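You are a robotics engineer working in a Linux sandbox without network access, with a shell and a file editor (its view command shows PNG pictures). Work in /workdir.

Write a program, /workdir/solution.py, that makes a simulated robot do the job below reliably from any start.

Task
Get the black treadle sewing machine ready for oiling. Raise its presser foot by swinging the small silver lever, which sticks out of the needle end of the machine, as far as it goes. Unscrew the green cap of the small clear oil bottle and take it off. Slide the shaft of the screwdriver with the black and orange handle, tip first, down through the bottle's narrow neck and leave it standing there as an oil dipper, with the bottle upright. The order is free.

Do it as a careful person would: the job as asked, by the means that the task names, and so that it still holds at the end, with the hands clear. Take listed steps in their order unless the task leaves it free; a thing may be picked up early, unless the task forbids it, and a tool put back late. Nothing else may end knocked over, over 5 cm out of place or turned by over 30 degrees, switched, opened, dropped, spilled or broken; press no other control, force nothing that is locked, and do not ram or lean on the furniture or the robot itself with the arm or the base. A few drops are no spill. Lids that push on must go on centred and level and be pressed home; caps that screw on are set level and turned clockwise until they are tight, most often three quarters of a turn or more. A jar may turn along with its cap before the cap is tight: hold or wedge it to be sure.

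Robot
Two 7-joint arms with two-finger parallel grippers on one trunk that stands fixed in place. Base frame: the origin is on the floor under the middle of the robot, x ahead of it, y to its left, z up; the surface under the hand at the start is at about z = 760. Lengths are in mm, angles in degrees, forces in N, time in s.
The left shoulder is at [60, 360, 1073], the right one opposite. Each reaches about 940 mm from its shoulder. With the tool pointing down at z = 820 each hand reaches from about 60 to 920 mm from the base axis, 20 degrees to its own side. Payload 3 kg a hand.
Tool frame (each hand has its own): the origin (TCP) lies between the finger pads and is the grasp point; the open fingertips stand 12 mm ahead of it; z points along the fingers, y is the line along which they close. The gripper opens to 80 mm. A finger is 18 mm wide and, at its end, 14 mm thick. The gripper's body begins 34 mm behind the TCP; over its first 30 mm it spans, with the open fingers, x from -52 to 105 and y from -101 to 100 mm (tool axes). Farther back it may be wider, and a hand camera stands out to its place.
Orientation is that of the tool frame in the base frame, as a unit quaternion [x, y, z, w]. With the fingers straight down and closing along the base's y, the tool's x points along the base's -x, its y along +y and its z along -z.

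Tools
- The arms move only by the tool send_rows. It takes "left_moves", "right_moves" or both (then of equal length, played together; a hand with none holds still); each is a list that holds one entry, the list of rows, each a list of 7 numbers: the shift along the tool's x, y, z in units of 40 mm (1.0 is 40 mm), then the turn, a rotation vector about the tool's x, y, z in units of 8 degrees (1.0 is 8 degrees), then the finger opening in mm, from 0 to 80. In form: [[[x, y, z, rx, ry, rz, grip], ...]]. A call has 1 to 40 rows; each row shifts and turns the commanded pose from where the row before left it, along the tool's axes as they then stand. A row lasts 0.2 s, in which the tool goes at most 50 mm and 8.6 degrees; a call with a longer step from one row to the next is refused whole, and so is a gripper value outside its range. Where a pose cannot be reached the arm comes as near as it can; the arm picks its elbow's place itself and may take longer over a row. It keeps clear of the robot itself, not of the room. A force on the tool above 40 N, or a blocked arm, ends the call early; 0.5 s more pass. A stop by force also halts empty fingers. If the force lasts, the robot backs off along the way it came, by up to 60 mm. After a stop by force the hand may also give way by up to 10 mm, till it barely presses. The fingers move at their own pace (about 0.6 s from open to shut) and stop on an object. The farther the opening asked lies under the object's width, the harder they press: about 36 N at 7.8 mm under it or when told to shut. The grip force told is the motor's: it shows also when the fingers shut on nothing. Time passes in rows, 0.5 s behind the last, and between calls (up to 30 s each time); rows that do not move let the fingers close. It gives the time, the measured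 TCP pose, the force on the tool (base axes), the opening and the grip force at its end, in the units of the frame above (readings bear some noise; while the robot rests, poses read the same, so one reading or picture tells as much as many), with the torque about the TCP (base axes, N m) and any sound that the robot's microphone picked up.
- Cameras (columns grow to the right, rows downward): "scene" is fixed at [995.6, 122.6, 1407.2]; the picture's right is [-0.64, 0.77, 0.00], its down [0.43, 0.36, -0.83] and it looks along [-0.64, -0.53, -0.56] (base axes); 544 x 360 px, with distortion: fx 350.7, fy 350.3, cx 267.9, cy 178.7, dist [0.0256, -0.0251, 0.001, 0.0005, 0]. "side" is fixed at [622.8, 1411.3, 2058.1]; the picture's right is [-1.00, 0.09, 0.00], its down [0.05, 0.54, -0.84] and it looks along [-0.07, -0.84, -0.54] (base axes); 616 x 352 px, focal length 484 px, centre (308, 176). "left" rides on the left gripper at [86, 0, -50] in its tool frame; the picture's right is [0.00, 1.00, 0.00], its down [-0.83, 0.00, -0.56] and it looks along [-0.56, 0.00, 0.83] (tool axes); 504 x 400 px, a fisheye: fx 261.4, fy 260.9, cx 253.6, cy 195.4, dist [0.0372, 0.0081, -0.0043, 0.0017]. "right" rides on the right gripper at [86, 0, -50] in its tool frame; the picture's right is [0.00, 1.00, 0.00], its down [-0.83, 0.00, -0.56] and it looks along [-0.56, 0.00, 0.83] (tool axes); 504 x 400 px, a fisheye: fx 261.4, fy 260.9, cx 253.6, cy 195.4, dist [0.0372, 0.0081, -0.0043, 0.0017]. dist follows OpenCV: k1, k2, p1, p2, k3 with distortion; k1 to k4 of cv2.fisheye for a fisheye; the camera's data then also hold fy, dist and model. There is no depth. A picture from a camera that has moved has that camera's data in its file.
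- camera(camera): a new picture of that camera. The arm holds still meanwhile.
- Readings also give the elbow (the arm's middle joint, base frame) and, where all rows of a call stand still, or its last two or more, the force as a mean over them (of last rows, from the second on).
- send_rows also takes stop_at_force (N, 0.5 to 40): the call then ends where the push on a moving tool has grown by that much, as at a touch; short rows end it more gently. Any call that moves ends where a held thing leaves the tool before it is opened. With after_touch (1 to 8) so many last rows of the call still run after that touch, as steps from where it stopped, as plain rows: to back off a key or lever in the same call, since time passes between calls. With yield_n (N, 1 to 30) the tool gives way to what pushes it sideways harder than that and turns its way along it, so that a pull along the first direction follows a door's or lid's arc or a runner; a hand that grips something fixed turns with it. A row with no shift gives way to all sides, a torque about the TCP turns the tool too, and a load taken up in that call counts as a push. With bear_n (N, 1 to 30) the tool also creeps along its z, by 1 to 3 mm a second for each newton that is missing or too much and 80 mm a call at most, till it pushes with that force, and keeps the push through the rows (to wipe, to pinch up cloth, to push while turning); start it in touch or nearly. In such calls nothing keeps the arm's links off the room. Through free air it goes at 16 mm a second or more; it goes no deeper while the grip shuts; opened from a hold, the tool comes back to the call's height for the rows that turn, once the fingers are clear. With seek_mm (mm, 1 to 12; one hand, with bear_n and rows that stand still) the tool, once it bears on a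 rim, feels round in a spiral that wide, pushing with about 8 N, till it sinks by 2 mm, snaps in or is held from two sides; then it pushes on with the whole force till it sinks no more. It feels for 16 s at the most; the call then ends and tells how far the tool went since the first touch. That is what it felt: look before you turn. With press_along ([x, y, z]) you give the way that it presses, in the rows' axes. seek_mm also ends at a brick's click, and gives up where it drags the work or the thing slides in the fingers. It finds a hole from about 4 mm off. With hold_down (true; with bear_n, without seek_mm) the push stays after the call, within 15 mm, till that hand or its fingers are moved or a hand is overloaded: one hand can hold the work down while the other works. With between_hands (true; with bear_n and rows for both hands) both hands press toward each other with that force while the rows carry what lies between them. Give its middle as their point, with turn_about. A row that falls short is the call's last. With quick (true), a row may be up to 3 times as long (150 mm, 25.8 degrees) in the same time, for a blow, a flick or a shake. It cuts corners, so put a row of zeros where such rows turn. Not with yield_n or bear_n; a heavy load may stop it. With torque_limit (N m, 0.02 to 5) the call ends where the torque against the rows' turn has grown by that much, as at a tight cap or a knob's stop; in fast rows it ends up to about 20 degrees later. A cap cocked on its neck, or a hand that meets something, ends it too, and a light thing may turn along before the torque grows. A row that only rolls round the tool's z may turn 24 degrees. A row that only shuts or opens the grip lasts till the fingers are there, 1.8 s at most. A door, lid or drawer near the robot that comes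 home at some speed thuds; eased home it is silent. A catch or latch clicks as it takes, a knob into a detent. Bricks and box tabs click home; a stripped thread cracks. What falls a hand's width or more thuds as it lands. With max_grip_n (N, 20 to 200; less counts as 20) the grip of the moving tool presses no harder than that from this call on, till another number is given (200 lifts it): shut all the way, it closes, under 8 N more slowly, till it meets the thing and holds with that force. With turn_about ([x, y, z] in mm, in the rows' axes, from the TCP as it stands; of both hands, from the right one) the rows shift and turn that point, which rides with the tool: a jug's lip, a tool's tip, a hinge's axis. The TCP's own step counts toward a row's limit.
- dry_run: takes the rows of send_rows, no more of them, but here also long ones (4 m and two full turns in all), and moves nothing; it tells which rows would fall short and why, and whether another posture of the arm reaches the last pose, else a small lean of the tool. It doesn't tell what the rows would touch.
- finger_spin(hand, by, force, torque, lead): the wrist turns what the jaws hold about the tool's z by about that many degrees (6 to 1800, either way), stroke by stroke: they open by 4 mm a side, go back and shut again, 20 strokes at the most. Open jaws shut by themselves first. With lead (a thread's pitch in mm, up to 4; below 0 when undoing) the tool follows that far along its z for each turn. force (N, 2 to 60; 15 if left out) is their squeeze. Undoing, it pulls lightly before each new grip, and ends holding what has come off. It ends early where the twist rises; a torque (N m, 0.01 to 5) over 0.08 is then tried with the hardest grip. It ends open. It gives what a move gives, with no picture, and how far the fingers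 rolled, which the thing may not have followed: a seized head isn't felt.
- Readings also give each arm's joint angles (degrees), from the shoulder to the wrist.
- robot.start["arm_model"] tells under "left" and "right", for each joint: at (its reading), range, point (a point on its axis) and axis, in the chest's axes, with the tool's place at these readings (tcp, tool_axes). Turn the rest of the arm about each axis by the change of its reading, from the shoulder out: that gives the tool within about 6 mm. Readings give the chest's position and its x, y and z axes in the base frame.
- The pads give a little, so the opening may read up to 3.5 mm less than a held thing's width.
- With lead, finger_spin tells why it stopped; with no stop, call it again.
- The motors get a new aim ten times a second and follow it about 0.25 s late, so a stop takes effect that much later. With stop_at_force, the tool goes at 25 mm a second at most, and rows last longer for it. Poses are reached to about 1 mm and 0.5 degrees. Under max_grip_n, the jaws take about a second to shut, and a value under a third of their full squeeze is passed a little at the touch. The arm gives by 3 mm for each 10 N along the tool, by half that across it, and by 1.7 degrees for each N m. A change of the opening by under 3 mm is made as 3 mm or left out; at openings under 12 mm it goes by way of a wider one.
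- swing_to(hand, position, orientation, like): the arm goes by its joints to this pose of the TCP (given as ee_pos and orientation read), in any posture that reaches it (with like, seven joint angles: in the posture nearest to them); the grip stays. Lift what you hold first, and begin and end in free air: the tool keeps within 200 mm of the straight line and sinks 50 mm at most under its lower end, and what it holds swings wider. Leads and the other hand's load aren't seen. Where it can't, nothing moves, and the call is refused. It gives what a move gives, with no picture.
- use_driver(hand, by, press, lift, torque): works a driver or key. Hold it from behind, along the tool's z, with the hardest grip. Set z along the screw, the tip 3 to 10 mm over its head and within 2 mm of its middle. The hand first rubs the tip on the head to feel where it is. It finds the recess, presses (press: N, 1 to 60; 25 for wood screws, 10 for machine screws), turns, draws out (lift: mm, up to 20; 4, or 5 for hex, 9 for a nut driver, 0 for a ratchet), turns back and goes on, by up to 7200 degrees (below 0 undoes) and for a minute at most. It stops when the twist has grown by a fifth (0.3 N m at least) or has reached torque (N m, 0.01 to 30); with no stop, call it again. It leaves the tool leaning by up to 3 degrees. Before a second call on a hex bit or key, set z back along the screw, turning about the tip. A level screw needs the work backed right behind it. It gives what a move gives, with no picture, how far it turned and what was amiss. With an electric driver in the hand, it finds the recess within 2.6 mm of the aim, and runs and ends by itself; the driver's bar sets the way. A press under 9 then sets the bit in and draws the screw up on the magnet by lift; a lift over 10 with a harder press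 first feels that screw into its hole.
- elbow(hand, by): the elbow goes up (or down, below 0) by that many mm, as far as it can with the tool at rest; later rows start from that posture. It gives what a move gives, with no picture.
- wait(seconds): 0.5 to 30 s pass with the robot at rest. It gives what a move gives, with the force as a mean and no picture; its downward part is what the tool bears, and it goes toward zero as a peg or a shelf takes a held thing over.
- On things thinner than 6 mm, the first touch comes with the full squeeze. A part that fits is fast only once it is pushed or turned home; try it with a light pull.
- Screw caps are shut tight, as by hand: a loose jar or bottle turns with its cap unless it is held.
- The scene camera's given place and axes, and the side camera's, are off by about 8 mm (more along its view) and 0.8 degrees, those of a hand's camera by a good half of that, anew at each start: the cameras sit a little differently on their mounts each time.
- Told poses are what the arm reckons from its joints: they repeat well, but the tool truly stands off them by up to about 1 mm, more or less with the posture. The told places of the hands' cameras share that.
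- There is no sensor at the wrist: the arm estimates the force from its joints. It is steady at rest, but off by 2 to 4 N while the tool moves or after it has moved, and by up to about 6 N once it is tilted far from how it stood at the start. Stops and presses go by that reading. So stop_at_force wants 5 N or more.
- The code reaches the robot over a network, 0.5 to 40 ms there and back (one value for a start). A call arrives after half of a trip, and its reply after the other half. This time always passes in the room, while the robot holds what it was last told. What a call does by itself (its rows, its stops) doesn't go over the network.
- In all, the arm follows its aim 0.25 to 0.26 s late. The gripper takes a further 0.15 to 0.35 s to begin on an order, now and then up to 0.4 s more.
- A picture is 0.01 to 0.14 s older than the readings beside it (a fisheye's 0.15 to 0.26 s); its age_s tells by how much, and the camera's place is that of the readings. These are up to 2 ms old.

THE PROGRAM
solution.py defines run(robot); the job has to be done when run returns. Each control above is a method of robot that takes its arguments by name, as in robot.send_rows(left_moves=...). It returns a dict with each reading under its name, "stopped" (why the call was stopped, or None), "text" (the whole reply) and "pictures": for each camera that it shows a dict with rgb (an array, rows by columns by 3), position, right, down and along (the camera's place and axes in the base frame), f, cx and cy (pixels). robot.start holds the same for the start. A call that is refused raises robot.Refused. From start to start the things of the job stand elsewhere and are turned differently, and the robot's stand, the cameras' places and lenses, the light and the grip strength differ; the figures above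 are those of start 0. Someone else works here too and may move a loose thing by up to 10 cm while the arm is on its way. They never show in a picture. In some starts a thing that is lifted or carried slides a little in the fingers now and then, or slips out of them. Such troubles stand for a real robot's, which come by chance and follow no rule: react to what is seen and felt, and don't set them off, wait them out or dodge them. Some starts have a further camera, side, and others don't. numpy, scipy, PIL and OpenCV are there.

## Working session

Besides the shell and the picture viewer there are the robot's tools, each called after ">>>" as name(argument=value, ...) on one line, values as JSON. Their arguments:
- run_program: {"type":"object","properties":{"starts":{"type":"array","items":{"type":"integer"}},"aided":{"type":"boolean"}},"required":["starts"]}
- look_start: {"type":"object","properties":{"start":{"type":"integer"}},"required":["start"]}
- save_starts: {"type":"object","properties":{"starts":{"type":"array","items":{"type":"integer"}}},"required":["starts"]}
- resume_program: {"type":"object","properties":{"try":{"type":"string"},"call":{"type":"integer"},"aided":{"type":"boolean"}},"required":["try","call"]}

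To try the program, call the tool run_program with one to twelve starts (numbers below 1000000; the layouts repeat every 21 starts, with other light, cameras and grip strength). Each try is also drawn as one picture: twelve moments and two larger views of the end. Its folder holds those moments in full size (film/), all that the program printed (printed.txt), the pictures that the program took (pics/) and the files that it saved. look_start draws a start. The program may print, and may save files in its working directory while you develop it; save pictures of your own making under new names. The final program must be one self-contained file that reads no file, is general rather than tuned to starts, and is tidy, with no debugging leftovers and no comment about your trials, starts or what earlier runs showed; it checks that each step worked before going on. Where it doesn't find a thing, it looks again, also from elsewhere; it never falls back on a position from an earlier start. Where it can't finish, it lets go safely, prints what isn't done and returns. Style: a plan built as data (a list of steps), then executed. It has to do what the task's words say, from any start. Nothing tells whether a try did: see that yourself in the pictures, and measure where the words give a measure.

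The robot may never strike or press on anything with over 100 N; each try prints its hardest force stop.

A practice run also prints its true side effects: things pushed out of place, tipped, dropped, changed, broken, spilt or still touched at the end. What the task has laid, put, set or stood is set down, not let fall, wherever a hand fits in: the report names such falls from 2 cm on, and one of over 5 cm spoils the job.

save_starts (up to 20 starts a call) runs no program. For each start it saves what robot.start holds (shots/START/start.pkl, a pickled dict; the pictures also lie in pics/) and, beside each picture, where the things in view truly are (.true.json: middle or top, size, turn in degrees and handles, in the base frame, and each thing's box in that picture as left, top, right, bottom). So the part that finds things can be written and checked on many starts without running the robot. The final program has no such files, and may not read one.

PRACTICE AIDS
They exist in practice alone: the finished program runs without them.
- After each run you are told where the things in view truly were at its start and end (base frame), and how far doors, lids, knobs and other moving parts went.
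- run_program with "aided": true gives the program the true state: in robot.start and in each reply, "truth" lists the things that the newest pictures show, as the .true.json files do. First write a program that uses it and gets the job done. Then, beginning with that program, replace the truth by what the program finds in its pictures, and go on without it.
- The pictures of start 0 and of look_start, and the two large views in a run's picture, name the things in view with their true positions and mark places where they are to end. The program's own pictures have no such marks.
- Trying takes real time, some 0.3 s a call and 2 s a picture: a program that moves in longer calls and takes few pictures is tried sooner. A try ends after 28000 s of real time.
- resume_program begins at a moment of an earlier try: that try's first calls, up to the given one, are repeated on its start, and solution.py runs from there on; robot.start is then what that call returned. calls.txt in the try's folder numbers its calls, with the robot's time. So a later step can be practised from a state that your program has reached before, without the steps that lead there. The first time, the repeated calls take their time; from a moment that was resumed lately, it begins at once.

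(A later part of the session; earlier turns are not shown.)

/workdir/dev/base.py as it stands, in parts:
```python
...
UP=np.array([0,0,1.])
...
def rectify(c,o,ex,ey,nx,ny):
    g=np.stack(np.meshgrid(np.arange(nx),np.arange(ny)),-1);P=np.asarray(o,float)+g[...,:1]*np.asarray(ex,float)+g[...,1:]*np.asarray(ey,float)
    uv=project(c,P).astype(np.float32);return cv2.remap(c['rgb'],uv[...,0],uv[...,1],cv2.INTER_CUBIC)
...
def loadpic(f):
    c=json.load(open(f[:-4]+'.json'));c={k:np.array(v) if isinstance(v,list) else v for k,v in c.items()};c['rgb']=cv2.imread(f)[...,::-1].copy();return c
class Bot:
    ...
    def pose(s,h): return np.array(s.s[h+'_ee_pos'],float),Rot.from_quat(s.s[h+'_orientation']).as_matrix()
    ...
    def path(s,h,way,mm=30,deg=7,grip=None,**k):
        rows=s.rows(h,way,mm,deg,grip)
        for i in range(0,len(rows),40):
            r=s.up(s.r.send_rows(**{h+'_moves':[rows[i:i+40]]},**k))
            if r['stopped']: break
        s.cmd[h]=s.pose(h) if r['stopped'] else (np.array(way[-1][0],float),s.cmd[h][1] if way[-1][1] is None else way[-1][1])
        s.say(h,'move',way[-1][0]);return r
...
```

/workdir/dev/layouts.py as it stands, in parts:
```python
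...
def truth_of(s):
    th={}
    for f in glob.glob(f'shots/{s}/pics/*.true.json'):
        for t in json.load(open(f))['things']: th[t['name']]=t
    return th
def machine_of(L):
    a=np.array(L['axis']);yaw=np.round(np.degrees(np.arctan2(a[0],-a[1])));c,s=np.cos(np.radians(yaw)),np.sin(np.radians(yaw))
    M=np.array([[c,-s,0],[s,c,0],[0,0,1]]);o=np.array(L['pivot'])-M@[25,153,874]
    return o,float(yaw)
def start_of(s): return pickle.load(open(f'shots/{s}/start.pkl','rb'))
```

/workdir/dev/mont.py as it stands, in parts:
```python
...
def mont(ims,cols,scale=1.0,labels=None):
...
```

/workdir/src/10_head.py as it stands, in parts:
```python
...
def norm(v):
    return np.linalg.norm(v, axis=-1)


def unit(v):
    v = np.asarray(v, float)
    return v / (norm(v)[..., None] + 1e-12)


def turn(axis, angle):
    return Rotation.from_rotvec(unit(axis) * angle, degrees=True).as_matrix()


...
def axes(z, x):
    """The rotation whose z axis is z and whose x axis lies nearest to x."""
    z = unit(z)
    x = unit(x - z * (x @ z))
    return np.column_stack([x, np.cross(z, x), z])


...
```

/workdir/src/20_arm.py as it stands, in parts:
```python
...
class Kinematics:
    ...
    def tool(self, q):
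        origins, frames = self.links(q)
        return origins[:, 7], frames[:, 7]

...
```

```bash
cd /workdir; cat dev/base.py; cat dev/layouts.py; cat dev/t8.py; cat dev/mont.py
```

```text
import numpy as np, cv2, pickle, json, time
from scipy.spatial.transform import Rotation as Rot
np.set_printoptions(precision=1,suppress=True,linewidth=170)
UP=np.array([0,0,1.])
def unit(v):
    v=np.asarray(v,float); return v/np.linalg.norm(v,axis=-1,keepdims=True)
def rot(axis,deg): return Rot.from_rotvec(unit(axis)*np.radians(deg)).as_matrix()
def frame(z,x):
    z=unit(z);x=np.asarray(x,float);x=unit(x-z*(x@z));return np.column_stack([x,np.cross(z,x),z])
def aim(az,pitch,roll=0):
    a,p=np.radians([az,pitch]);h=np.array([np.cos(a),np.sin(a),0])
    return frame(h*np.cos(p)-UP*np.sin(p),h*np.sin(p)+UP*np.cos(p))@rot(UP,roll)
SH={'left':np.array([60,360,1073.]),'right':np.array([60,-360,1073.])}
SG={'left':np.array([-1,1,-1,1,-1,1,-1.]),'right':np.ones(7)}
LIM=np.array([[-164,164],[-99,99],[-164,164],[6,174],[-164,164],[-33,179],[-209,119.]])
def Rz(a):
    c,s=np.cos(a),np.sin(a);o=np.zeros(np.shape(a)+(3,3));o[...,0,0]=c;o[...,1,1]=c;o[...,0,1]=-s;o[...,1,0]=s;o[...,2,2]=1;return o
def Ry(a):
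    c,s=np.cos(a),np.sin(a);o=np.zeros(np.shape(a)+(3,3));o[...,0,0]=c;o[...,2,2]=c;o[...,0,2]=s;o[...,2,0]=-s;o[...,1,1]=1;return o
OFF=np.array([[0,0,0],[0,0,0],[0,0,316],[82.5,0,0],[-82.5,0,384],[0,0,0],[-88,0,107.]])
def fk(h,q):
    q=np.radians(np.asarray(q,float)*SG[h]);R=np.broadcast_to(np.eye(3),q.shape[:-1]+(3,3));p=np.broadcast_to(SH[h],q.shape[:-1]+(3,));Ps=[];Rs=[]
    for j in range(7):
        p=p+R@OFF[j];R=R@(Ry if j%2 else Rz)(q[...,j]);Ps.append(p);Rs.append(R)
    Ps.append(p+R[...,2]*100);Rs.append(R)
    return np.stack(Ps,-2),np.stack(Rs,-3)
def wrap(a): return (a+180)%360-180
def ik(h,p,R,step=4):
    q7=np.arange(LIM[6,0],LIM[6,1],step);R6=R@Rz(-np.radians(q7*SG[h][6]))
    W=p-R[:,2]*207+R6[:,:,0]*88-SH[h];d=np.linalg.norm(W,axis=1)
    a,b=np.hypot(316,82.5),np.hypot(384,82.5)
    with np.errstate(invalid='ignore'):
        q4=np.arccos((d*d-a*a-b*b)/(2*a*b))+np.arctan2(82.5,316)+np.arctan2(82.5,384)
        v=np.einsum('nji,j->ni',Ry(q4),[82.5,0,316])+[-82.5,0,384]
        w=np.einsum('nji,nj->ni',R6,W);out=[]
        s5=-w[:,1]/v[:,0]
        for q5 in (np.arcsin(s5),np.pi-np.arcsin(s5)):
            q6=np.arctan2(v[:,0]*np.cos(q5),v[:,2])-np.arctan2(w[:,0],w[:,2])
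            R3=R6@Ry(-q6)@Rz(-q5)@Ry(-q4)
            for s in (1,-1):
                q2=s*np.arccos(np.clip(R3[:,2,2],-1,1));q1=np.arctan2(s*R3[:,1,2],s*R3[:,0,2]);q3=np.arctan2(s*R3[:,2,1],-s*R3[:,2,0])
                q=wrap(np.degrees(np.column_stack([q1,q2,q3,q4,q5,q6]))*SG[h][:6])
                out.append(np.column_stack([q,q7]))
    q=np.concatenate(out)
    return q[((q>=LIM[:,0])&(q<=LIM[:,1])).all(1)]
def margin(q): return np.minimum(q-LIM[:,0],LIM[:,1]-q).min(-1)
def project(c,P):
    P=np.asarray(P,float);d=(P-c['position'])@np.array([c['right'],c['down'],c['along']]).T
    x,y,z=d[...,0],d[...,1],d[...,2];k=c.get('dist')
    if c.get('model')=='fisheye':
        r=np.hypot(x,y)+1e-9;t=np.arctan2(r,z);t2=t*t;s=t*(1+t2*(k[0]+t2*(k[1]+t2*(k[2]+t2*k[3]))))/r;u,v=x*s,y*s
    else:
        z=np.maximum(z,1e-3);u,v=x/z,y/z
        if k is not None:
            r2=np.minimum(u*u+v*v,2);s=1+r2*(k[0]+r2*(k[1]+r2*k[4]));u,v=u*s+2*k[2]*u*v+k[3]*(r2+2*u*u),v*s+k[2]*(r2+2*v*v)+2*k[3]*u*v
    return np.stack([c['cx']+c['f']*u,c['cy']+c.get('fy',c['f'])*v],-1)
def rays(c,uv):
    uv=np.asarray(uv,float);u=(uv[...,0]-c['cx'])/c['f'];v=(uv[...,1]-c['cy'])/c.get('fy',c['f']);k=c.get('dist')
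    if c.get('model')=='fisheye':
        r=np.hypot(u,v)+1e-9;t=r
        for _ in range(6):
            t2=t*t;t=r/(1+t2*(k[0]+t2*(k[1]+t2*(k[2]+t2*k[3]))))
        d=np.stack([u*np.sin(t)/r,v*np.sin(t)/r,np.cos(t)],-1)
    else:
        x,y=u,v
        if k is not None:
            for _ in range(6):
                r2=x*x+y*y;s=1+r2*(k[0]+r2*(k[1]+r2*k[4]));x,y=(u-2*k[2]*x*y-k[3]*(r2+2*x*x))/s,(v-k[2]*(r2+2*y*y)-2*k[3]*x*y)/s
        d=np.stack([x,y,np.ones_like(x)],-1)
    return unit(d@np.array([c['right'],c['down'],c['along']]))
def onplane(c,uv,z):
    d=rays(c,uv);return c['position']+d*((z-c['position'][2])/d[...,2])[...,None]
def tri(cs,uvs):
    A=np.zeros((3,3));b=np.zeros(3)
    for c,uv in zip(cs,uvs):
        d=rays(c,uv);M=np.eye(3)-np.outer(d,d);A+=M;b+=M@c['position']
    return np.linalg.solve(A,b)
def rectify(c,o,ex,ey,nx,ny):
    g=np.stack(np.meshgrid(np.arange(nx),np.arange(ny)),-1);P=np.asarray(o,float)+g[...,:1]*np.asarray(ex,float)+g[...,1:]*np.asarray(ey,float)
    uv=project(c,P).astype(np.float32);return cv2.remap(c['rgb'],uv[...,0],uv[...,1],cv2.INTER_CUBIC)
CAMP=np.array([86,0,-50.]);CAMZ=unit([-.5625,0,.8268])
def loadpic(f):
    c=json.load(open(f[:-4]+'.json'));c={k:np.array(v) if isinstance(v,list) else v for k,v in c.items()};c['rgb']=cv2.imread(f)[...,::-1].copy();return c
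class Bot:
    def __init__(s,robot):
        s.r=robot;s.s=dict(robot.start);s.grip={h:80. if s.s[h+'_width']>79 else s.s[h+'_width'] for h in SH};s.truth={};s.up(robot.start);s.cmd={h:s.pose(h) for h in SH}
    def up(s,r):
        s.s.update(r);s.last=r
        for t in r.get('truth') or []: s.truth[t['name']]=t
        return r
    def pose(s,h): return np.array(s.s[h+'_ee_pos'],float),Rot.from_quat(s.s[h+'_orientation']).as_matrix()
    def q(s,h): return np.array(s.s[h+'_joint angles'])
    def rows(s,h,way,mm=30,deg=7,grip=None):
        p,R=s.cmd[h];rows=[]
        if grip is not None: s.grip[h]=grip
        for p1,R1 in way:
            R1=R if R1 is None else R1;p1=np.asarray(p1,float)
            rv=Rot.from_matrix(R.T@R1).as_rotvec();n=int(max(1,np.ceil(np.linalg.norm(p1-p)/mm),np.ceil(np.degrees(np.linalg.norm(rv))/deg)));d=(p1-p)/n
            for i in range(n):
                rows.append([*(R.T@d/40),*(np.degrees(rv)/n/8),s.grip[h]]);R=R@Rot.from_rotvec(rv/n).as_matrix()
            p=p1
        return [[float(x) for x in r] for r in rows]
    def move(s,h,p,R=None,mm=30,deg=7,grip=None,**k):
        return s.path(h,[(p,R)],mm,deg,grip,**k)
    def path(s,h,way,mm=30,deg=7,grip=None,**k):
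        rows=s.rows(h,way,mm,deg,grip)
        for i in range(0,len(rows),40):
            r=s.up(s.r.send_rows(**{h+'_moves':[rows[i:i+40]]},**k))
            if r['stopped']: break
        s.cmd[h]=s.pose(h) if r['stopped'] else (np.array(way[-1][0],float),s.cmd[h][1] if way[-1][1] is None else way[-1][1])
        s.say(h,'move',way[-1][0]);return r
    def jaws(s,h,w,**k):
        s.grip[h]=w;r=s.up(s.r.send_rows(**{h+'_moves':[[[0,0,0,0,0,0,w]]]},**k));s.say(h,'jaws');return r
    def say(s,h,what,p=None):
        print(f"{s.s['clock']:.1f}",h,what,'' if p is None else np.asarray(p,float),'at',s.pose(h)[0],'q',s.q(h).round(),'F',s.s[h+'_wrist_force'],'T',s.s[h+'_torque'],'w',s.s[h+'_width'],s.s[h+'_grasp_force'],s.s['stopped'] or '')
    def swing(s,h,p,R,like=None):
        if like is None:
            Q=ik(h,np.asarray(p,float),R);el=fk(h,Q)[0][:,3,2]
            like=Q[np.argmin(np.abs(Q-s.q(h)).sum(1)-4*np.minimum(margin(Q),25)+np.maximum(1200-el,0))]
        r=s.up(s.r.swing_to(hand=h,position=[float(x) for x in p],orientation=[float(x) for x in Rot.from_matrix(R).as_quat()],like=[float(x) for x in like]));s.cmd[h]=(np.array(p,float),R);s.say(h,'swing',p);print('   like',np.round(like));return r
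    def note(s): print('   >>',' | '.join(l for l in s.last['text'].split('\n') if not l.startswith(('left_','right_','chest','clock'))))
    def tr(s,*names):
        for n in names: print('   truth',{k:v for k,v in s.truth.get(n,{}).items() if k!='box'})
    def pic(s,c): return s.up(s.r.camera(camera=c))['pictures'][c]
    def look(s,h,eye,at,up=UP):
        F=frame(np.subtract(at,eye),up);R=F@frame(CAMZ,[1,0,0]).T;s.swing(h,eye-R@CAMP,R);return s.pic(h)
import json,glob,pickle,numpy as np
def truth_of(s):
    th={}
    for f in glob.glob(f'shots/{s}/pics/*.true.json'):
        for t in json.load(open(f))['things']: th[t['name']]=t
    return th
def machine_of(L):
    a=np.array(L['axis']);yaw=np.round(np.degrees(np.arctan2(a[0],-a[1])));c,s=np.cos(np.radians(yaw)),np.sin(np.radians(yaw))
    M=np.array([[c,-s,0],[s,c,0],[0,0,1]]);o=np.array(L['pivot'])-M@[25,153,874]
    return o,float(yaw)
def start_of(s): return pickle.load(open(f'shots/{s}/start.pkl','rb'))
import sys,time;sys.path.insert(0,'dev')
from layouts import *
for f in sorted(glob.glob('src/[123]0*.py')): exec(open(f).read())
np.set_printoptions(precision=0,suppress=True,linewidth=170)
far=(np.array([[0,0,5000.]]),np.array([1.]))
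for s in range(21):
    t0=time.time()
    st=start_of(s);T=truth_of(s);o,yaw=machine_of(T['treadle machine foot lever']);M=turn(UP,yaw)
    solids=[k._replace(centre=o+M@k.centre,yaw=yaw) for k in KEEP_OUT]+ROBOT_STAND
    B=at_height(T['hair oil bottle']['centre'],0);D=T['cross screwdriver'];t=heading(D['yaw']);c=at_height(D['centre'],776)
    drv=[Solid('driver',c-t*51,np.array([34,0]),17,760,792,D['yaw']),Solid('driver',c+t*51,np.array([51,0]),3,760,778,D['yaw'])]
    bot=[column('bottle',B,26,760,870),column('bottle',B,18,870,916)]
    out=[]
    for h in ('left','right'):
        K=Kinematics(h,st)
        par=list(product(yaw+np.arange(-100,101,10),(0,8)))
        ways=[[(B+UP*(820-p)-aim(a,p)[:,2]*110+UP*60,aim(a,p)),(B+UP*(820-p)-aim(a,p)[:,2]*70,aim(a,p)),(B+UP*(820-p),aim(a,p))] for a,p in par]
        O=Space(K,solids+drv,far,80).options(ways,gap=3);hold=sorted({int(par[k.index][0]-yaw) for k in O})
        par=list(yaw+np.arange(0,360,15))
        ways=[[(B+UP*1000,aim(a,90)),(B+UP*912,aim(a,90)),(B+UP*912,aim(a+60,90))] for a in par]
        O=Space(K,solids+drv,far,60).options(ways);spin=len({k.index for k in O})
        par=list(product((-20,-10,0,10,20,30),(1,-1)));ways=[]
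        for tau,side in par:
            z=t*np.sin(np.radians(tau))-UP*np.cos(np.radians(tau));R=axes(z,t*side);g=c-t*62+UP*1;ways.append([(g-z*120,R),(g,R),(g+UP*100,R)])
        O=Space(K,solids+bot,far,56,touch=('table',)).options(ways);pick=sorted({par[k.index][0]*1+0 for k in O})
        par=list(product(yaw+np.arange(-120,121,15),(0,30),(0,180)));ways=[[(B+UP*1100,aim(a,p,r)),(B+UP*970,aim(a,p,r)),(B+UP*970-aim(a,p,r)[:,2]*70,aim(a,p,r))] for a,p,r in par]
        O=Space(K,solids+bot,far,80).options(ways);ins=[len({k.index for k in O if par[k.index][1]==p}) for p in (0,30)]
        out.append(f"{h[0]} hold {hold[:1]+hold[-1:]} spin {spin} pick {pick[:1]+pick[-1:]} ins {ins}")
    print(s,' | '.join(out),round(time.time()-t0,1))
import sys,cv2,numpy as np
def mont(ims,cols,scale=1.0,labels=None):
    ims=[cv2.resize(i,None,fx=scale,fy=scale,interpolation=cv2.INTER_CUBIC if scale>1 else cv2.INTER_AREA) for i in ims]
    h=max(i.shape[0] for i in ims);w=max(i.shape[1] for i in ims)
    rows=(len(ims)+cols-1)//cols
    o=np.zeros((rows*h,cols*w,3),np.uint8)
    for k,i in enumerate(ims):
        y,x=k//cols*h,k%cols*w
        o[y:y+i.shape[0],x:x+i.shape[1]]=i
        if labels: cv2.putText(o,str(labels[k]),(x+3,y+15),0,0.5,(0,255,255),1)
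    return o
if __name__=='__main__':
    out,cols,scale=sys.argv[1],int(sys.argv[2]),float(sys.argv[3])
    fs=sys.argv[4:]
    cv2.imwrite(out,mont([cv2.imread(f) for f in fs],cols,scale,[f[-28:] for f in fs]))
```

View /workdir/start0/pics/000_scene.png

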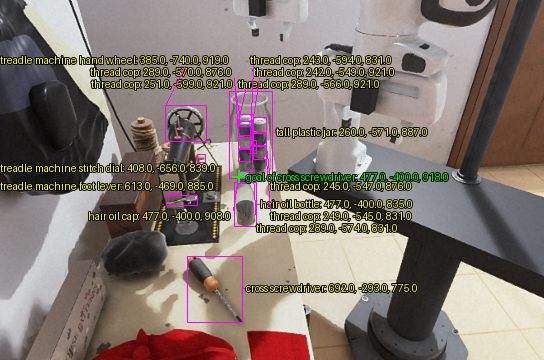

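```bash
cd /workdir; python3 dev/mont.py view/a.png 4 0.7 shots/{0,2,6,9,12,19}/pics/000_{left,right}.png; ls runs/003_start2/pics runs/004_start2/pics runs/006_start2/pics | head -120; cat shots/2/pics/000_left.true.json | head -c 2500
```

```text
runs/003_start2/pics:
000_left.json
000_left.png
000_right.json
000_right.png
000_scene.json
000_scene.png
000_side.json
000_side.png
001_scene.json
001_scene.png
005_left.json
005_left.png
008_left.json
008_left.png
010_left.json
010_left.png
012_left.json
012_left.png
015_left.json
015_left.png

runs/004_start2/pics:
000_left.json
000_left.png
000_right.json
000_right.png
000_scene.json
000_scene.png
000_side.json
000_side.png
005_left.json
005_left.png
007_left.json
007_left.png
009_left.json
009_left.png
013_left.json
013_left.png
018_left.json
018_left.png
022_left.json
022_left.png
027_left.json
027_left.png
030_left.json
030_left.png
033_left.json
033_left.png
037_left.json
037_left.png

runs/006_start2/pics:
000_left.json
000_left.png
000_right.json
000_right.png
000_scene.json
000_scene.png
000_side.json
000_side.png
002_left.json
002_left.png
005_left.json
005_left.png
007_left.json
007_left.png
009_left.json
009_left.png
011_left.json
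011_left.png
014_right.json
014_right.png
016_right.json
016_right.png
018_right.json
018_right.png
021_left.json
021_left.png
024_left.json
024_left.png
025_scene.json
025_scene.png
027_left.json
027_left.png
028_right.json
028_right.png
{"time_s": 0.0, "things": [{"name": "treadle machine foot lever", "centre": [815.0, -148.0, 885.0], "handles": [[797.0, -146.0, 890.0]], "moves": "turns", "axis": [0.0, -1.0, 0.0], "pivot": [860.0, -152.0, 874.0], "now": 0.0, "shut_open": [0.0, 50.0], "box": [90, 232, 108, 254]}, {"name": "hair oil bottle", "centre": [666.0, -186.0, 835.0], "size": [52.0, 50.0, 150.0], "yaw": 40.0, "tilt": 0, "foot_top_z": [760.0, 910.0], "box": [49, 138, 100, 186]}, {"name": "cross screwdriver", "centre": [726.0, 14.0, 775.0], "size": [204.0, 34.0, 31.0], "yaw": 89.0, "tilt": 0, "foot_top_z": [760.0, 791.0], "handles": [[725.0, -43.0, 775.0]], "box": [130, 166, 229, 184]}, {"name": "thread cop", "centre": [654.0, -446.0, 921.0], "size": [42.0, 42.0, 45.0], "yaw": -90.0, "tilt": 0, "foot_top_z": [899.0, 944.0], "box": [-43, 173, -22, 197]}, {"name": "thread cop", "centre": [609.0, -468.0, 921.0], "size": [42.0, 42.0, 45.0], "yaw": -90.0, "tilt": 0, "foot_top_z": [899.0, 944.0], "box": [-57, 154, -35, 181]}, {"name": "hair oil cap", "centre": [666.0, -186.0, 908.0], "size": [34.0, 34.0, 13.0], "yaw": 40.0, "tilt": 0, "foot_top_z": [901.0, 915.0], "box": [40, 175, 59, 195]}, {"name": "thread cop", "centre": [650.0, -496.0, 921.0], "size": [42.0, 42.0, 45.0], "yaw": -90.0, "tilt": 0, "foot_top_z": [899.0, 944.0], "box": [-54, 174, -37, 195]}, {"name": "thread cop", "centre": [610.0, -463.0, 876.0], "size": [42.0, 42.0, 45.0], "yaw": -90.0, "tilt": 0, "foot_top_z": [854.0, 899.0], "box": [-42, 145, -20, 170]}, {"name": "thread cop", "centre": [658.0, -448.0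, 876.0], "size": [42.0, 42.0, 45.0], "yaw": -90.0, "tilt": 0, "foot_top_z": [854.0, 899.0], "box": [-29, 164, -9, 187]}, {"name": "tall plastic jar", "centre": [638.0, -470.0, 887.0], "size": [132.0, 126.0, 255.0], "yaw": -90.0, "tilt": 0, "foot_top_z": [760.0, 1015.0], "box": [-59, 118, 25, 236]}, {"name": "thread cop", "centre": [646.0, -498.0, 876.0], "size": [42.0, 42.0, 45.0], "yaw": -90.0, "tilt": 0, "foot_top_z": [854.0, 899.0], "box": [-40, 164, -23, 177]}, {"name": "thread cop", "centre": [611.0, -459.0, 831.0], "size": [42.0, 42.0, 45.0], "yaw": -90.0, "tilt": 0, "foot_top_z": [809.0, 854.0], "box": [-26, 137, -6, 161]}, {"name": "thread cop", "centre": [661.0, -452.0, 831.0], "size": [42.0, 42.0, 45.0], "yaw": -90.0, "tilt": 0, "foot_top_z": [809.0, 854.0], "box": [-16, 156, 4, 179]}, {"name": "thread cop", "centre": [642.0, -498.0, 831.0], "size": [42.0, 42.0, 45.0], "yaw": -90.0, "tilt": 0, "foot_top_z": [809.0
```

View /workdir/view/a.png

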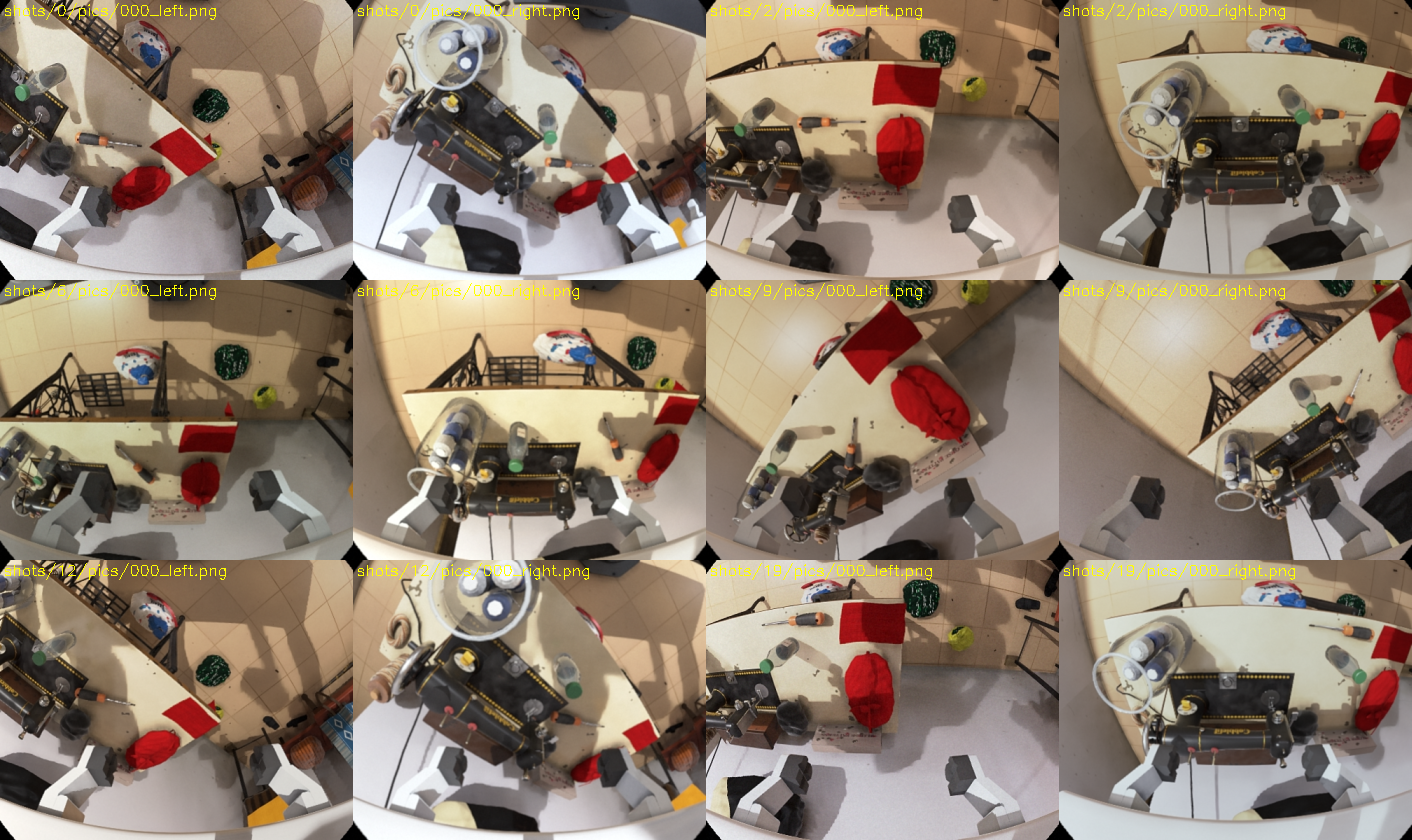

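```bash
cd /workdir; cat > dev/t9.py <<'E'
import sys;sys.path.insert(0,'dev')
from base import *
from mont import mont
ims=[]
for s,h in ((0,'left'),(9,'left'),(19,'left'),(3,'right')):
    c=loadpic(f'shots/{s}/pics/000_{h}.png');print(c['f'],c['fy'],c['cx'],c['cy'],c['dist']*100)
    ims.append(c['rgb'][240:400,:,::-1])
cv2.imwrite('view/a.png',mont(ims,1,2.0))
E
python3 dev/t9.py
```

```text
261.4 260.9 253.6 195.4 [ 3.7  0.8 -0.4  0.2]
261.4 260.9 253.6 195.4 [ 3.7  0.8 -0.4  0.2]
261.4 260.9 253.6 195.4 [ 3.7  0.8 -0.4  0.2]
261.4 260.9 253.6 195.4 [ 3.7  0.8 -0.4  0.2]
```

View /workdir/view/a.png

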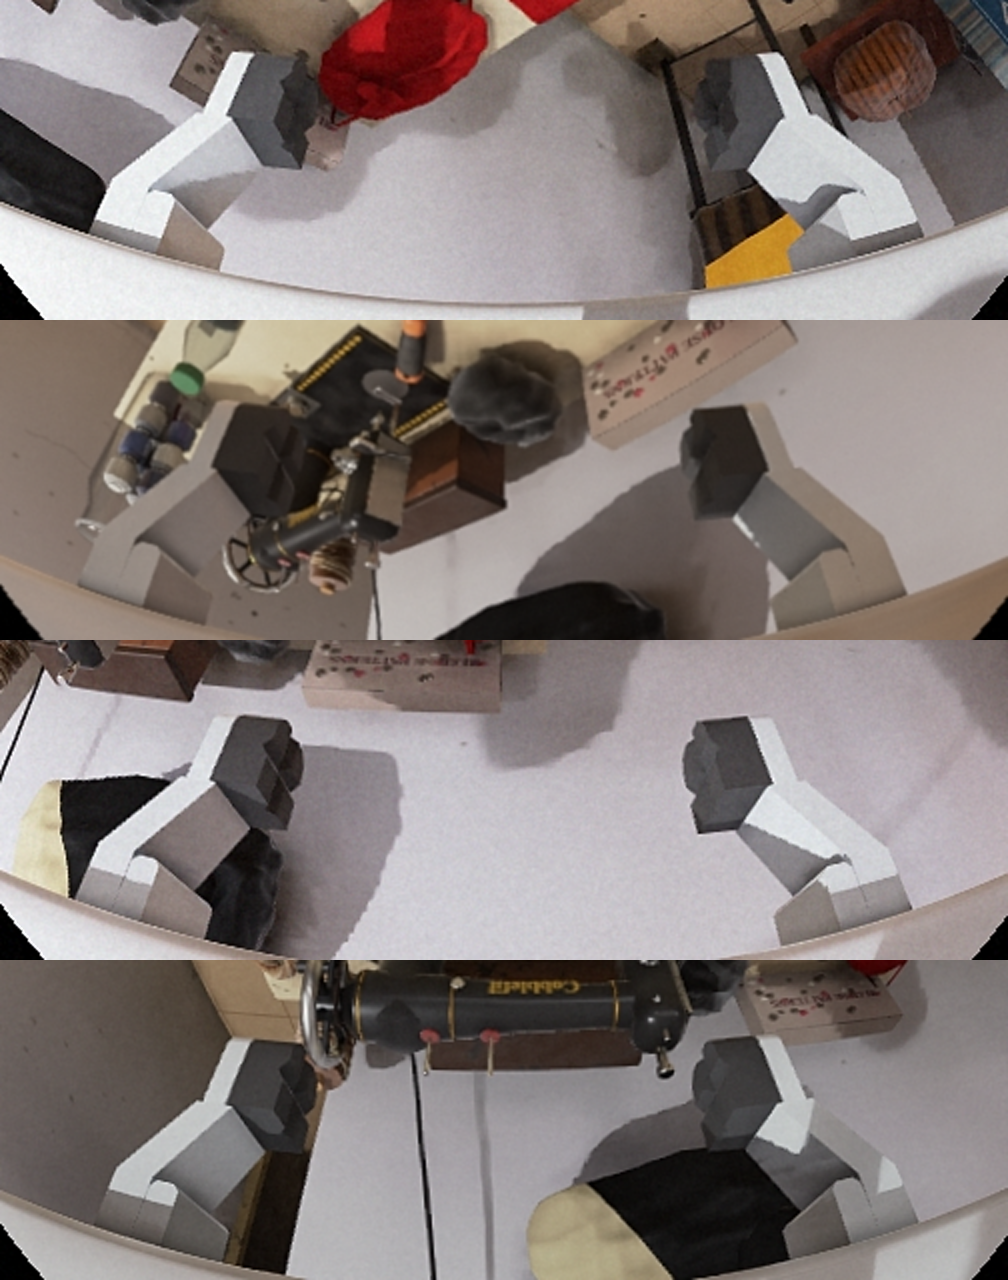

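```bash
cd /workdir; cat > dev/t9.py <<'E'
import sys;sys.path.insert(0,'dev')
from base import *
from layouts import *
from mont import mont
def toolcam(s,h):
    st=start_of(s);c=dict(st['pictures'][h]);p=np.array(st[h+'_ee_pos']);R=Rot.from_quat(st[h+'_orientation']).as_matrix()
    c['position']=R.T@(np.array(c['position'])-p)
    for k in ('right','down','along'): c[k]=R.T@np.array(c[k])
    return c
if __name__=='__main__':
    np.set_printoptions(precision=4)
    for s in (0,5,9): 
        c=toolcam(s,'left');print(c['position'],c['right'],c['down'],c['along'])
    # align all on the plane x=9 by ECC-free brute force
    S=4;ims=[]
    for s in range(40):
        for h in ('left','right'):
            c=toolcam(s,h);im=rectify(c,[9,-85,25],[0,1/S,0],[0,0,-1/S],170*S,70*S);ims.append(np.log(im.mean(2)+8).astype(np.float32))
    ims=np.array(ims);np.save('dev/fing.npy',ims)
    ref=ims[38]
    for it in range(3):
        al=[];sh=[]
        for im in ims:
            pts=[]
            for x0 in (20,115):
                box=(slice(8*S,32*S),slice((x0+5)*S,(x0+30)*S))
                g=lambda a:np.dstack([cv2.Sobel(a,cv2.CV_32F,1,0,ksize=7),cv2.Sobel(a,cv2.CV_32F,0,1,ksize=7)])
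                reg=g(im)[0:45*S,(x0-7)*S:(x0+42)*S];m=cv2.matchTemplate(reg,g(ref)[box],cv2.TM_CCORR);iy,ix=np.unravel_index(m.argmax(),m.shape)
                pts.append([ix-12*S,iy-8*S])
            pts=np.array(pts,float);src=np.array([[37.5*S,20*S],[132.5*S,20*S]]);dst=src+pts
            a=complex(*(dst[1]-dst[0]))/complex(*(src[1]-src[0]));b=complex(*dst[0])-a*complex(*src[0])
            M=np.array([[a.real,-a.imag,b.real],[a.imag,a.real,b.imag]]);sh.append(pts.ravel()/S)
            al.append(cv2.warpAffine(im,M,im.shape[::-1],flags=cv2.WARP_INVERSE_MAP|cv2.INTER_LINEAR))
        sh=np.array(sh);print(np.median(sh,0),sh.mean(0),sh.std(0))
        m=sh.mean(0)*S;src=np.array([[37.5*S,20*S],[132.5*S,20*S]]);dst=src+m.reshape(2,2);a=complex(*(dst[1]-dst[0]))/complex(*(src[1]-src[0]));b=complex(*dst[0])-a*complex(*src[0])
        ref=cv2.warpAffine(np.mean(al,0),np.array([[a.real,-a.imag,b.real],[a.imag,a.real,b.imag]]),im.shape[::-1],borderMode=cv2.BORDER_REPLICATE)
    o=cv2.resize(np.clip((np.exp(ref)-8)*1.3,0,255).astype(np.uint8),None,fx=2,fy=2,interpolation=cv2.INTER_CUBIC);o=cv2.cvtColor(o,cv2.COLOR_GRAY2BGR)
    for y in range(-80,81,10):
        cv2.line(o,((y+85)*8,0),((y+85)*8,560),(0,160,0),1);cv2.putText(o,str(y),((y+85)*8+2,12),0,.4,(0,255,255))
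    for z in range(-40,21,10):
        cv2.line(o,(0,(25-z)*8),(1360,(25-z)*8),(0,160,0),1);cv2.putText(o,str(z),(2,(25-z)*8-2),0,.4,(0,255,255))
    cv2.imwrite('view/a.png',o)
E
python3 dev/t9.py
```

```text
[ 85.4   0.2 -51.2] [-0.0012  1.     -0.002 ] [-0.8278 -0.0021 -0.561 ] [-0.561   0.001   0.8278]
[ 85.2   0.3 -51.2] [0.0023 1.     0.0008] [-0.8262  0.0024 -0.5635] [-0.5635  0.0006  0.8262]
[ 87.    0.6 -51.3] [-0.0003  1.      0.0002] [-0.8266 -0.0001 -0.5629] [-0.5629 -0.0003  0.8266]
[ 1.875 -4.125  1.75  -4.375] [ 2.0219 -3.3469  2.2062 -3.7687] [3.2632 3.8346 3.7653 3.5392]
[-0.25  -0.875 -0.375 -0.75 ] [-0.0437 -0.4562 -0.0063 -0.2344] [3.314  3.9839 3.7832 3.9962]
[-0.25  -0.375 -0.375 -0.5  ] [0.0125 0.0031 0.0031 0.0469] [3.3187 4.0679 3.8039 3.9822]
```

View /workdir/view/a.png

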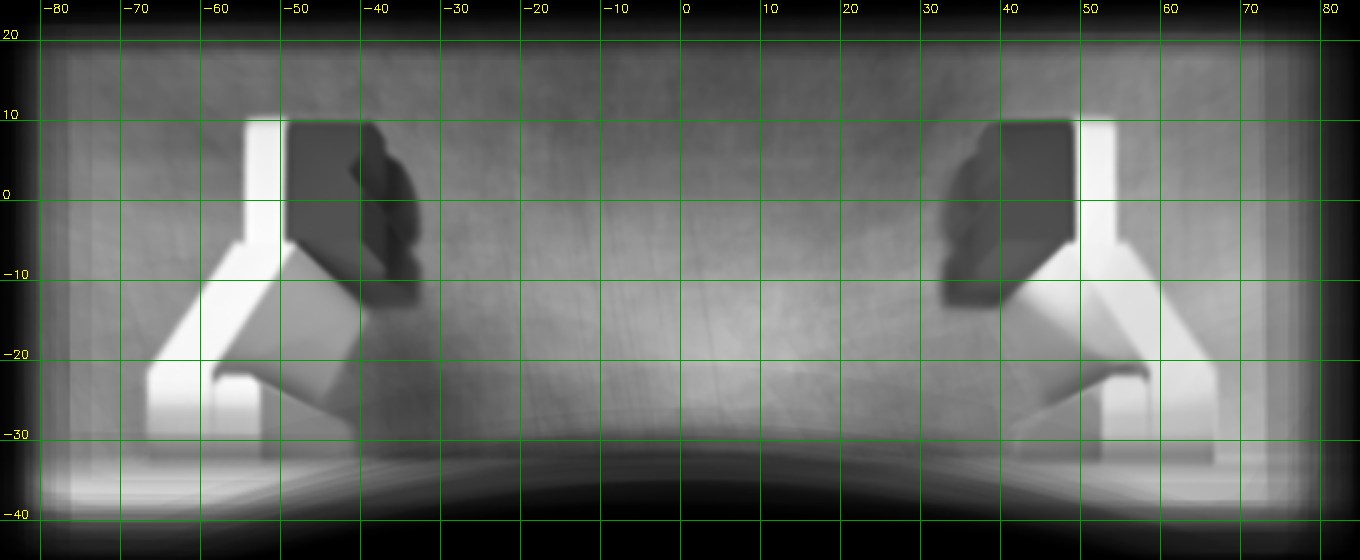

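```bash
cd /workdir; cat > src/40_camera.py <<'E'
# ---------------------------------------------------------------------------------------------
# The hand cameras
# ---------------------------------------------------------------------------------------------

class Picture:
    """A fisheye picture, taken with the tool at a pose and the lens at a place on the tool."""

    def __init__(self, data, pose, lens):
        self.rgb = np.asarray(data["rgb"], np.float32)
        self.focal = np.array([data["f"], data.get("fy", data["f"])])
        self.middle = np.array([data["cx"], data["cy"]])
        self.bend = [*data["dist"][::-1], 1.0]
        self.pose = pose
        self.eye = pose[0] + pose[1] @ lens
        self.axes = pose[1] @ LENS_AXES @ turn(UP, 90)
        self.light = np.log(cv2.GaussianBlur(self.rgb.mean(2), (0, 0), 0.6) + 8)

    def pixels(self, points):
        x, y, z = np.moveaxis((points - self.eye) @ self.axes, -1, 0)
        radius = np.hypot(x, y) + 1e-9
        angle = np.minimum(np.arctan2(radius, z), 1.5)
        scale = angle * np.polyval(self.bend, angle ** 2) / radius
        return self.middle + self.focal * np.stack([x * scale, y * scale], -1)

    def rays(self, pixels):
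        flat = (np.asarray(pixels, float) - self.middle) / self.focal
        angle = radius = norm(flat)[..., None]
        for _ in range(6):
            angle = radius / np.polyval(self.bend, angle ** 2)
        return np.concatenate([unit(flat) * np.sin(angle), np.cos(angle)], -1) @ self.axes.T

    def on_level(self, pixels, z):
        rays = self.rays(pixels)
        return self.eye + rays * (z - self.eye[2]) / np.minimum(rays[..., 2:], -1e-3)

    def sample(self, layer, points):
        """A layer's values at a two-dimensional array of points; NaN outside the picture."""
        pixels = self.pixels(points).astype(np.float32)
        return cv2.remap(layer, pixels, None, cv2.INTER_LINEAR, borderValue=np.nan)

    def contrast(self, layer, high, low, full):
        """For each row of point pairs: from -1 to 1, how clearly the layer is higher at `high`."""
        step = self.sample(layer, high) - self.sample(layer, low)
        return np.nan_to_num(np.tanh(step / full)).mean(-1)


def search(score, centre, steps, counts):
    """The parameters that score best, on a grid around the centre and then on ever finer ones."""
    best = np.array(centre, float)
    for level in range(6):
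        spans = [range(-n, n + 1) for n in (counts if level == 0 else np.minimum(counts, 2))]
        grid = best + np.array(list(product(*spans))) * steps / 2 ** level
        scores = np.concatenate([score(grid[k:k + 2000]) for k in range(0, len(grid), 2000)])
        best = grid[scores.argmax()]
    return best, scores.max()


def edge_pairs(edges, spacing, offset):
    """Points on both sides of edges, each given as its ends and the way to its brighter side."""
    bright, dark = [], []
    for first, last, way in np.array(edges, float):
        points = np.linspace(first, last, int(norm(last - first) / spacing) + 1)
        bright.append(points + unit(way) * offset)
        dark.append(points - unit(way) * offset)
    return np.concatenate(bright), np.concatenate(dark)


# The outline of a finger's dark pad and white link, with y counted from the gripping face.
FINGER_EDGES = [
    ((9, 9.3, -3), (9, 9.3, 10), Y), ((9, 9.3, -3), (9, 9.3, 10), Y),
    ((9, 1, 11.2), (9, 8, 11.2), UP), ((9, 10, 11.2), (9, 13, 11.2), -UP),
    ((9, 14.2, -3), (9, 14.2, 10), -Y), ((9, 16.3, -5.1), (9, 26, -19.4), (0, -3, -2)),
    ((9, 26.6, -21), (9, 26.6, -28), -Y), ((-9, 1, -3.3), (-9, 8, -3.3), -UP),
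    ((6, 9.3, -3.8), (-7, 9.3, -3.4), -UP)]


def find_lens(pictures, opening):
    """Where the lens truly sits on the tool, from the fingers' outline in its pictures."""
    bright, dark = (np.concatenate([(points + Y * opening / 2) * [1, side, 1] for side in (1, -1)])
                    for points in edge_pairs(FINGER_EDGES, 1.5, 0.5))

    def score(shifts):
        return np.mean([picture.contrast(
            picture.light, *(picture.pose[0] + (points - shifts[:, None]) @ picture.pose[1].T
                             for points in (bright, dark)), 0.5) for picture in pictures], axis=0)

    shift, clearness = search(score, (0, 0, 0), (1.2, 0.8, 0.8), (10, 15, 15))
    return LENS + shift, clearness


E
cat > dev/lib.py <<'E'
import sys,glob,time,os,pickle,json
sys.path.insert(0,'/workdir/dev')
from layouts import *
from mont import mont
for f in sorted(glob.glob('/workdir/src/*.py')): exec(compile(open(f).read(),f,'exec'))
np.set_printoptions(precision=1,suppress=True,linewidth=170)
def pose_in(st,h): return np.array(st[h+'_ee_pos']),Rotation.from_quat(st[h+'_orientation']).as_matrix()
def show(im): return np.clip(im,0,255).astype(np.uint8)[...,::-1].copy()
E
cat > dev/t10.py <<'E'
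from lib import *
L={}
for s in range(40):
    st=start_of(s);o=[]
    for h in ('left','right'):
        t=time.time();P=Picture(st['pictures'][h],pose_in(st,h),LENS);l,c=find_lens([P],st[h+'_width']);L[s,h]=l
        o.append(f"{l-LENS} {c:.2f} told {P.pose[1].T@(st['pictures'][h]['position']-P.pose[0])-LENS}")
    if s<14 : print(s,*o,round(time.time()-t,1))
a=np.array(list(L.values()))-LENS;print(a.mean(0),a.std(0),np.abs(a).max(0))
pickle.dump(L,open('dev/lens.pkl','wb'))
E
python3 dev/t10.py
```

```text
0 [-1.8  0.5 -0.2] 0.73 told [-0.6  0.2 -1.2] [-6.3  1.2  1.1] 0.61 told [-0.2 -0.8  0.6] 0.6
1 [-4.8 -4.1  7.5] 0.45 told [ 1.3  0.4 -1.3] [-0.5  1.3 -0.9] 0.55 told [0.4 0.9 0.8] 0.6
2 [ 5.1  0.  -0. ] 0.51 told [-0.3  1.1 -1.3] [-2.8 -3.1  0.2] 0.62 told [-0.6  0.4  0.9] 0.6
3 [-0.8  0.7  7.4] 0.48 told [ 1.1  0.4 -0.9] [2.  0.7 3. ] 0.59 told [0.1 0.7 0.5] 0.6
4 [ 0.8 -2.1  3.7] 0.73 told [ 0.4  1.1 -1.1] [ 0.1 -1.9 -3.3] 0.66 told [-0.5  0.3  0.9] 0.6
5 [-3.6 -0.1  7.4] 0.42 told [-0.8  0.3 -1.2] [ 0.9 -0.7 -2.2] 0.63 told [-0.9 -0.7  0.8] 0.6
6 [-3.1 -2.1  3.9] 0.61 told [ 1.4 -0.8 -1.6] [2.7 5.3 2.9] 0.58 told [0.9 0.3 0.9] 0.6
7 [ 4.8  1.9 -9.7] 0.52 told [-1.  -1.3 -0.7] [-1.2  1.3  1.9] 0.59 told [ 1.  -0.9  0.9] 0.5
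8 [-1.3  2.3 -0. ] 0.55 told [-0.3  0.6 -1. ] [ 1.   2.2 -4.6] 0.62 told [-0.6  0.1  0.5] 0.5
9 [2.3 4.  4.5] 0.47 told [ 1.   0.6 -1.3] [-4.   0.9  8.9] 0.58 told [0.4 1.  0.4] 0.5
10 [-2.9  2.7  0.1] 0.49 told [-0.6  0.3 -1.1] [ 4.2  0.8 -2.2] 0.62 told [-0.9 -0.5  0.6] 0.6
11 [-2.   2.4  6. ] 0.52 told [ 1.3 -0.6 -1.3] [-0.7 -0.1  9.2] 0.67 told [1.1 0.4 1.1] 0.5
12 [-3.2 -3.7 -0.6] 0.73 told [ 0.4  1.  -1.3] [ 0.3 -0.8 -1.3] 0.55 told [-0.3  0.6  0.5] 0.6
13 [ 4.1  1.4 -1.5] 0.56 told [ 0.9  0.6 -1.2] [-3.9 -2.2  0.4] 0.59 told [0.4 0.8 0.8] 0.6
[0.4 0.2 0.4] [3.5 2.6 5. ] [ 9.3  6.9 13. ]
```

```bash
cd /workdir; sed -i 's/search(score, (0, 0, 0), (1.2, 0.8, 0.8), (10, 15, 15))/search(score, (0, 0, 0), (1.5, 0.8, 0.9), (10, 14, 22))/' src/40_camera.py
cat > dev/t10.py <<'E'
from lib import *
L={};res=[]
for s in range(40):
    st=start_of(s);o=[]
    for h in ('left','right'):
        P=Picture(st['pictures'][h],pose_in(st,h),LENS);l,c=find_lens([P],st[h+'_width']);L[s,h]=l;res.append((c,s,h))
a=np.array(list(L.values()))-LENS;print(a.mean(0),a.std(0),np.abs(a).max(0),(a@LENS_AXES).std(0))
pickle.dump(L,open('dev/lens.pkl','wb'))
res.sort();ims=[]
for c,s,h in res[:6]:
    st=start_of(s);P=Picture(st['pictures'][h],pose_in(st,h),L[s,h]);print(c,s,h,L[s,h]-LENS)
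    im=cv2.resize(show(P.rgb),None,fx=2,fy=2,interpolation=cv2.INTER_CUBIC)
    b,d=edge_pairs(FINGER_EDGES,1.5,0)
    for side in (1,-1):
        for u in P.pixels(P.pose[0]+((b+Y*40.1)*[1,side,1])@P.pose[1].T): cv2.circle(im,tuple(np.round(u*2+.5).astype(int)),1,(0,0,255),-1)
    ims.append(np.hstack([im[490:770,60:380],im[490:770,640:960]]))
cv2.imwrite('view/a.png',mont(ims,2))
# bed map
S=2.0;acc=[]
for s in range(40):
    st=start_of(s);o,yaw=machine_of(truth_of(s)['treadle machine foot lever'])
    P=Picture(st['pictures']['right'],pose_in(st,'right'),L[s,'right'])
    g=np.stack(np.meshgrid(np.arange(-230,260,1/S),np.arange(-150,130,1/S)),-1)
    pts=np.dstack([g[...,1],g[...,0],g[...,0]*0+765-o[2]])@turn(UP,yaw).T+o
    acc.append(np.nan_to_num(P.sample(P.rgb,pts)).astype(np.uint8))
    if s<3: print(o,yaw)
cv2.imwrite('view/b.png',mont([show(a) for a in acc[:6]],2,.7))
E
python3 dev/t10.py
```

```text
[0.3 0.3 0.4] [3.6 2.5 5.1] [ 9.3  6.9 15.9] [2.4 2.5 5.8]
0.40358362 30 left [ 6.8 -0.6 -8.6]
0.4228642 5 left [-3.6 -0.1  7.4]
0.42688465 22 left [ 1.1 -2.4 -0.5]
0.4302277 14 left [0.3 2.7 6.7]
0.4335721 26 left [ 1.6 -3.3 -3.9]
0.43758282 36 left [-6.  -3.6  4.8]
[ 516.1 -593.5    0. ] -45.0
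[982.5 127.1   0. ] 45.0
[ 835. -305.    0.] 0.0
```

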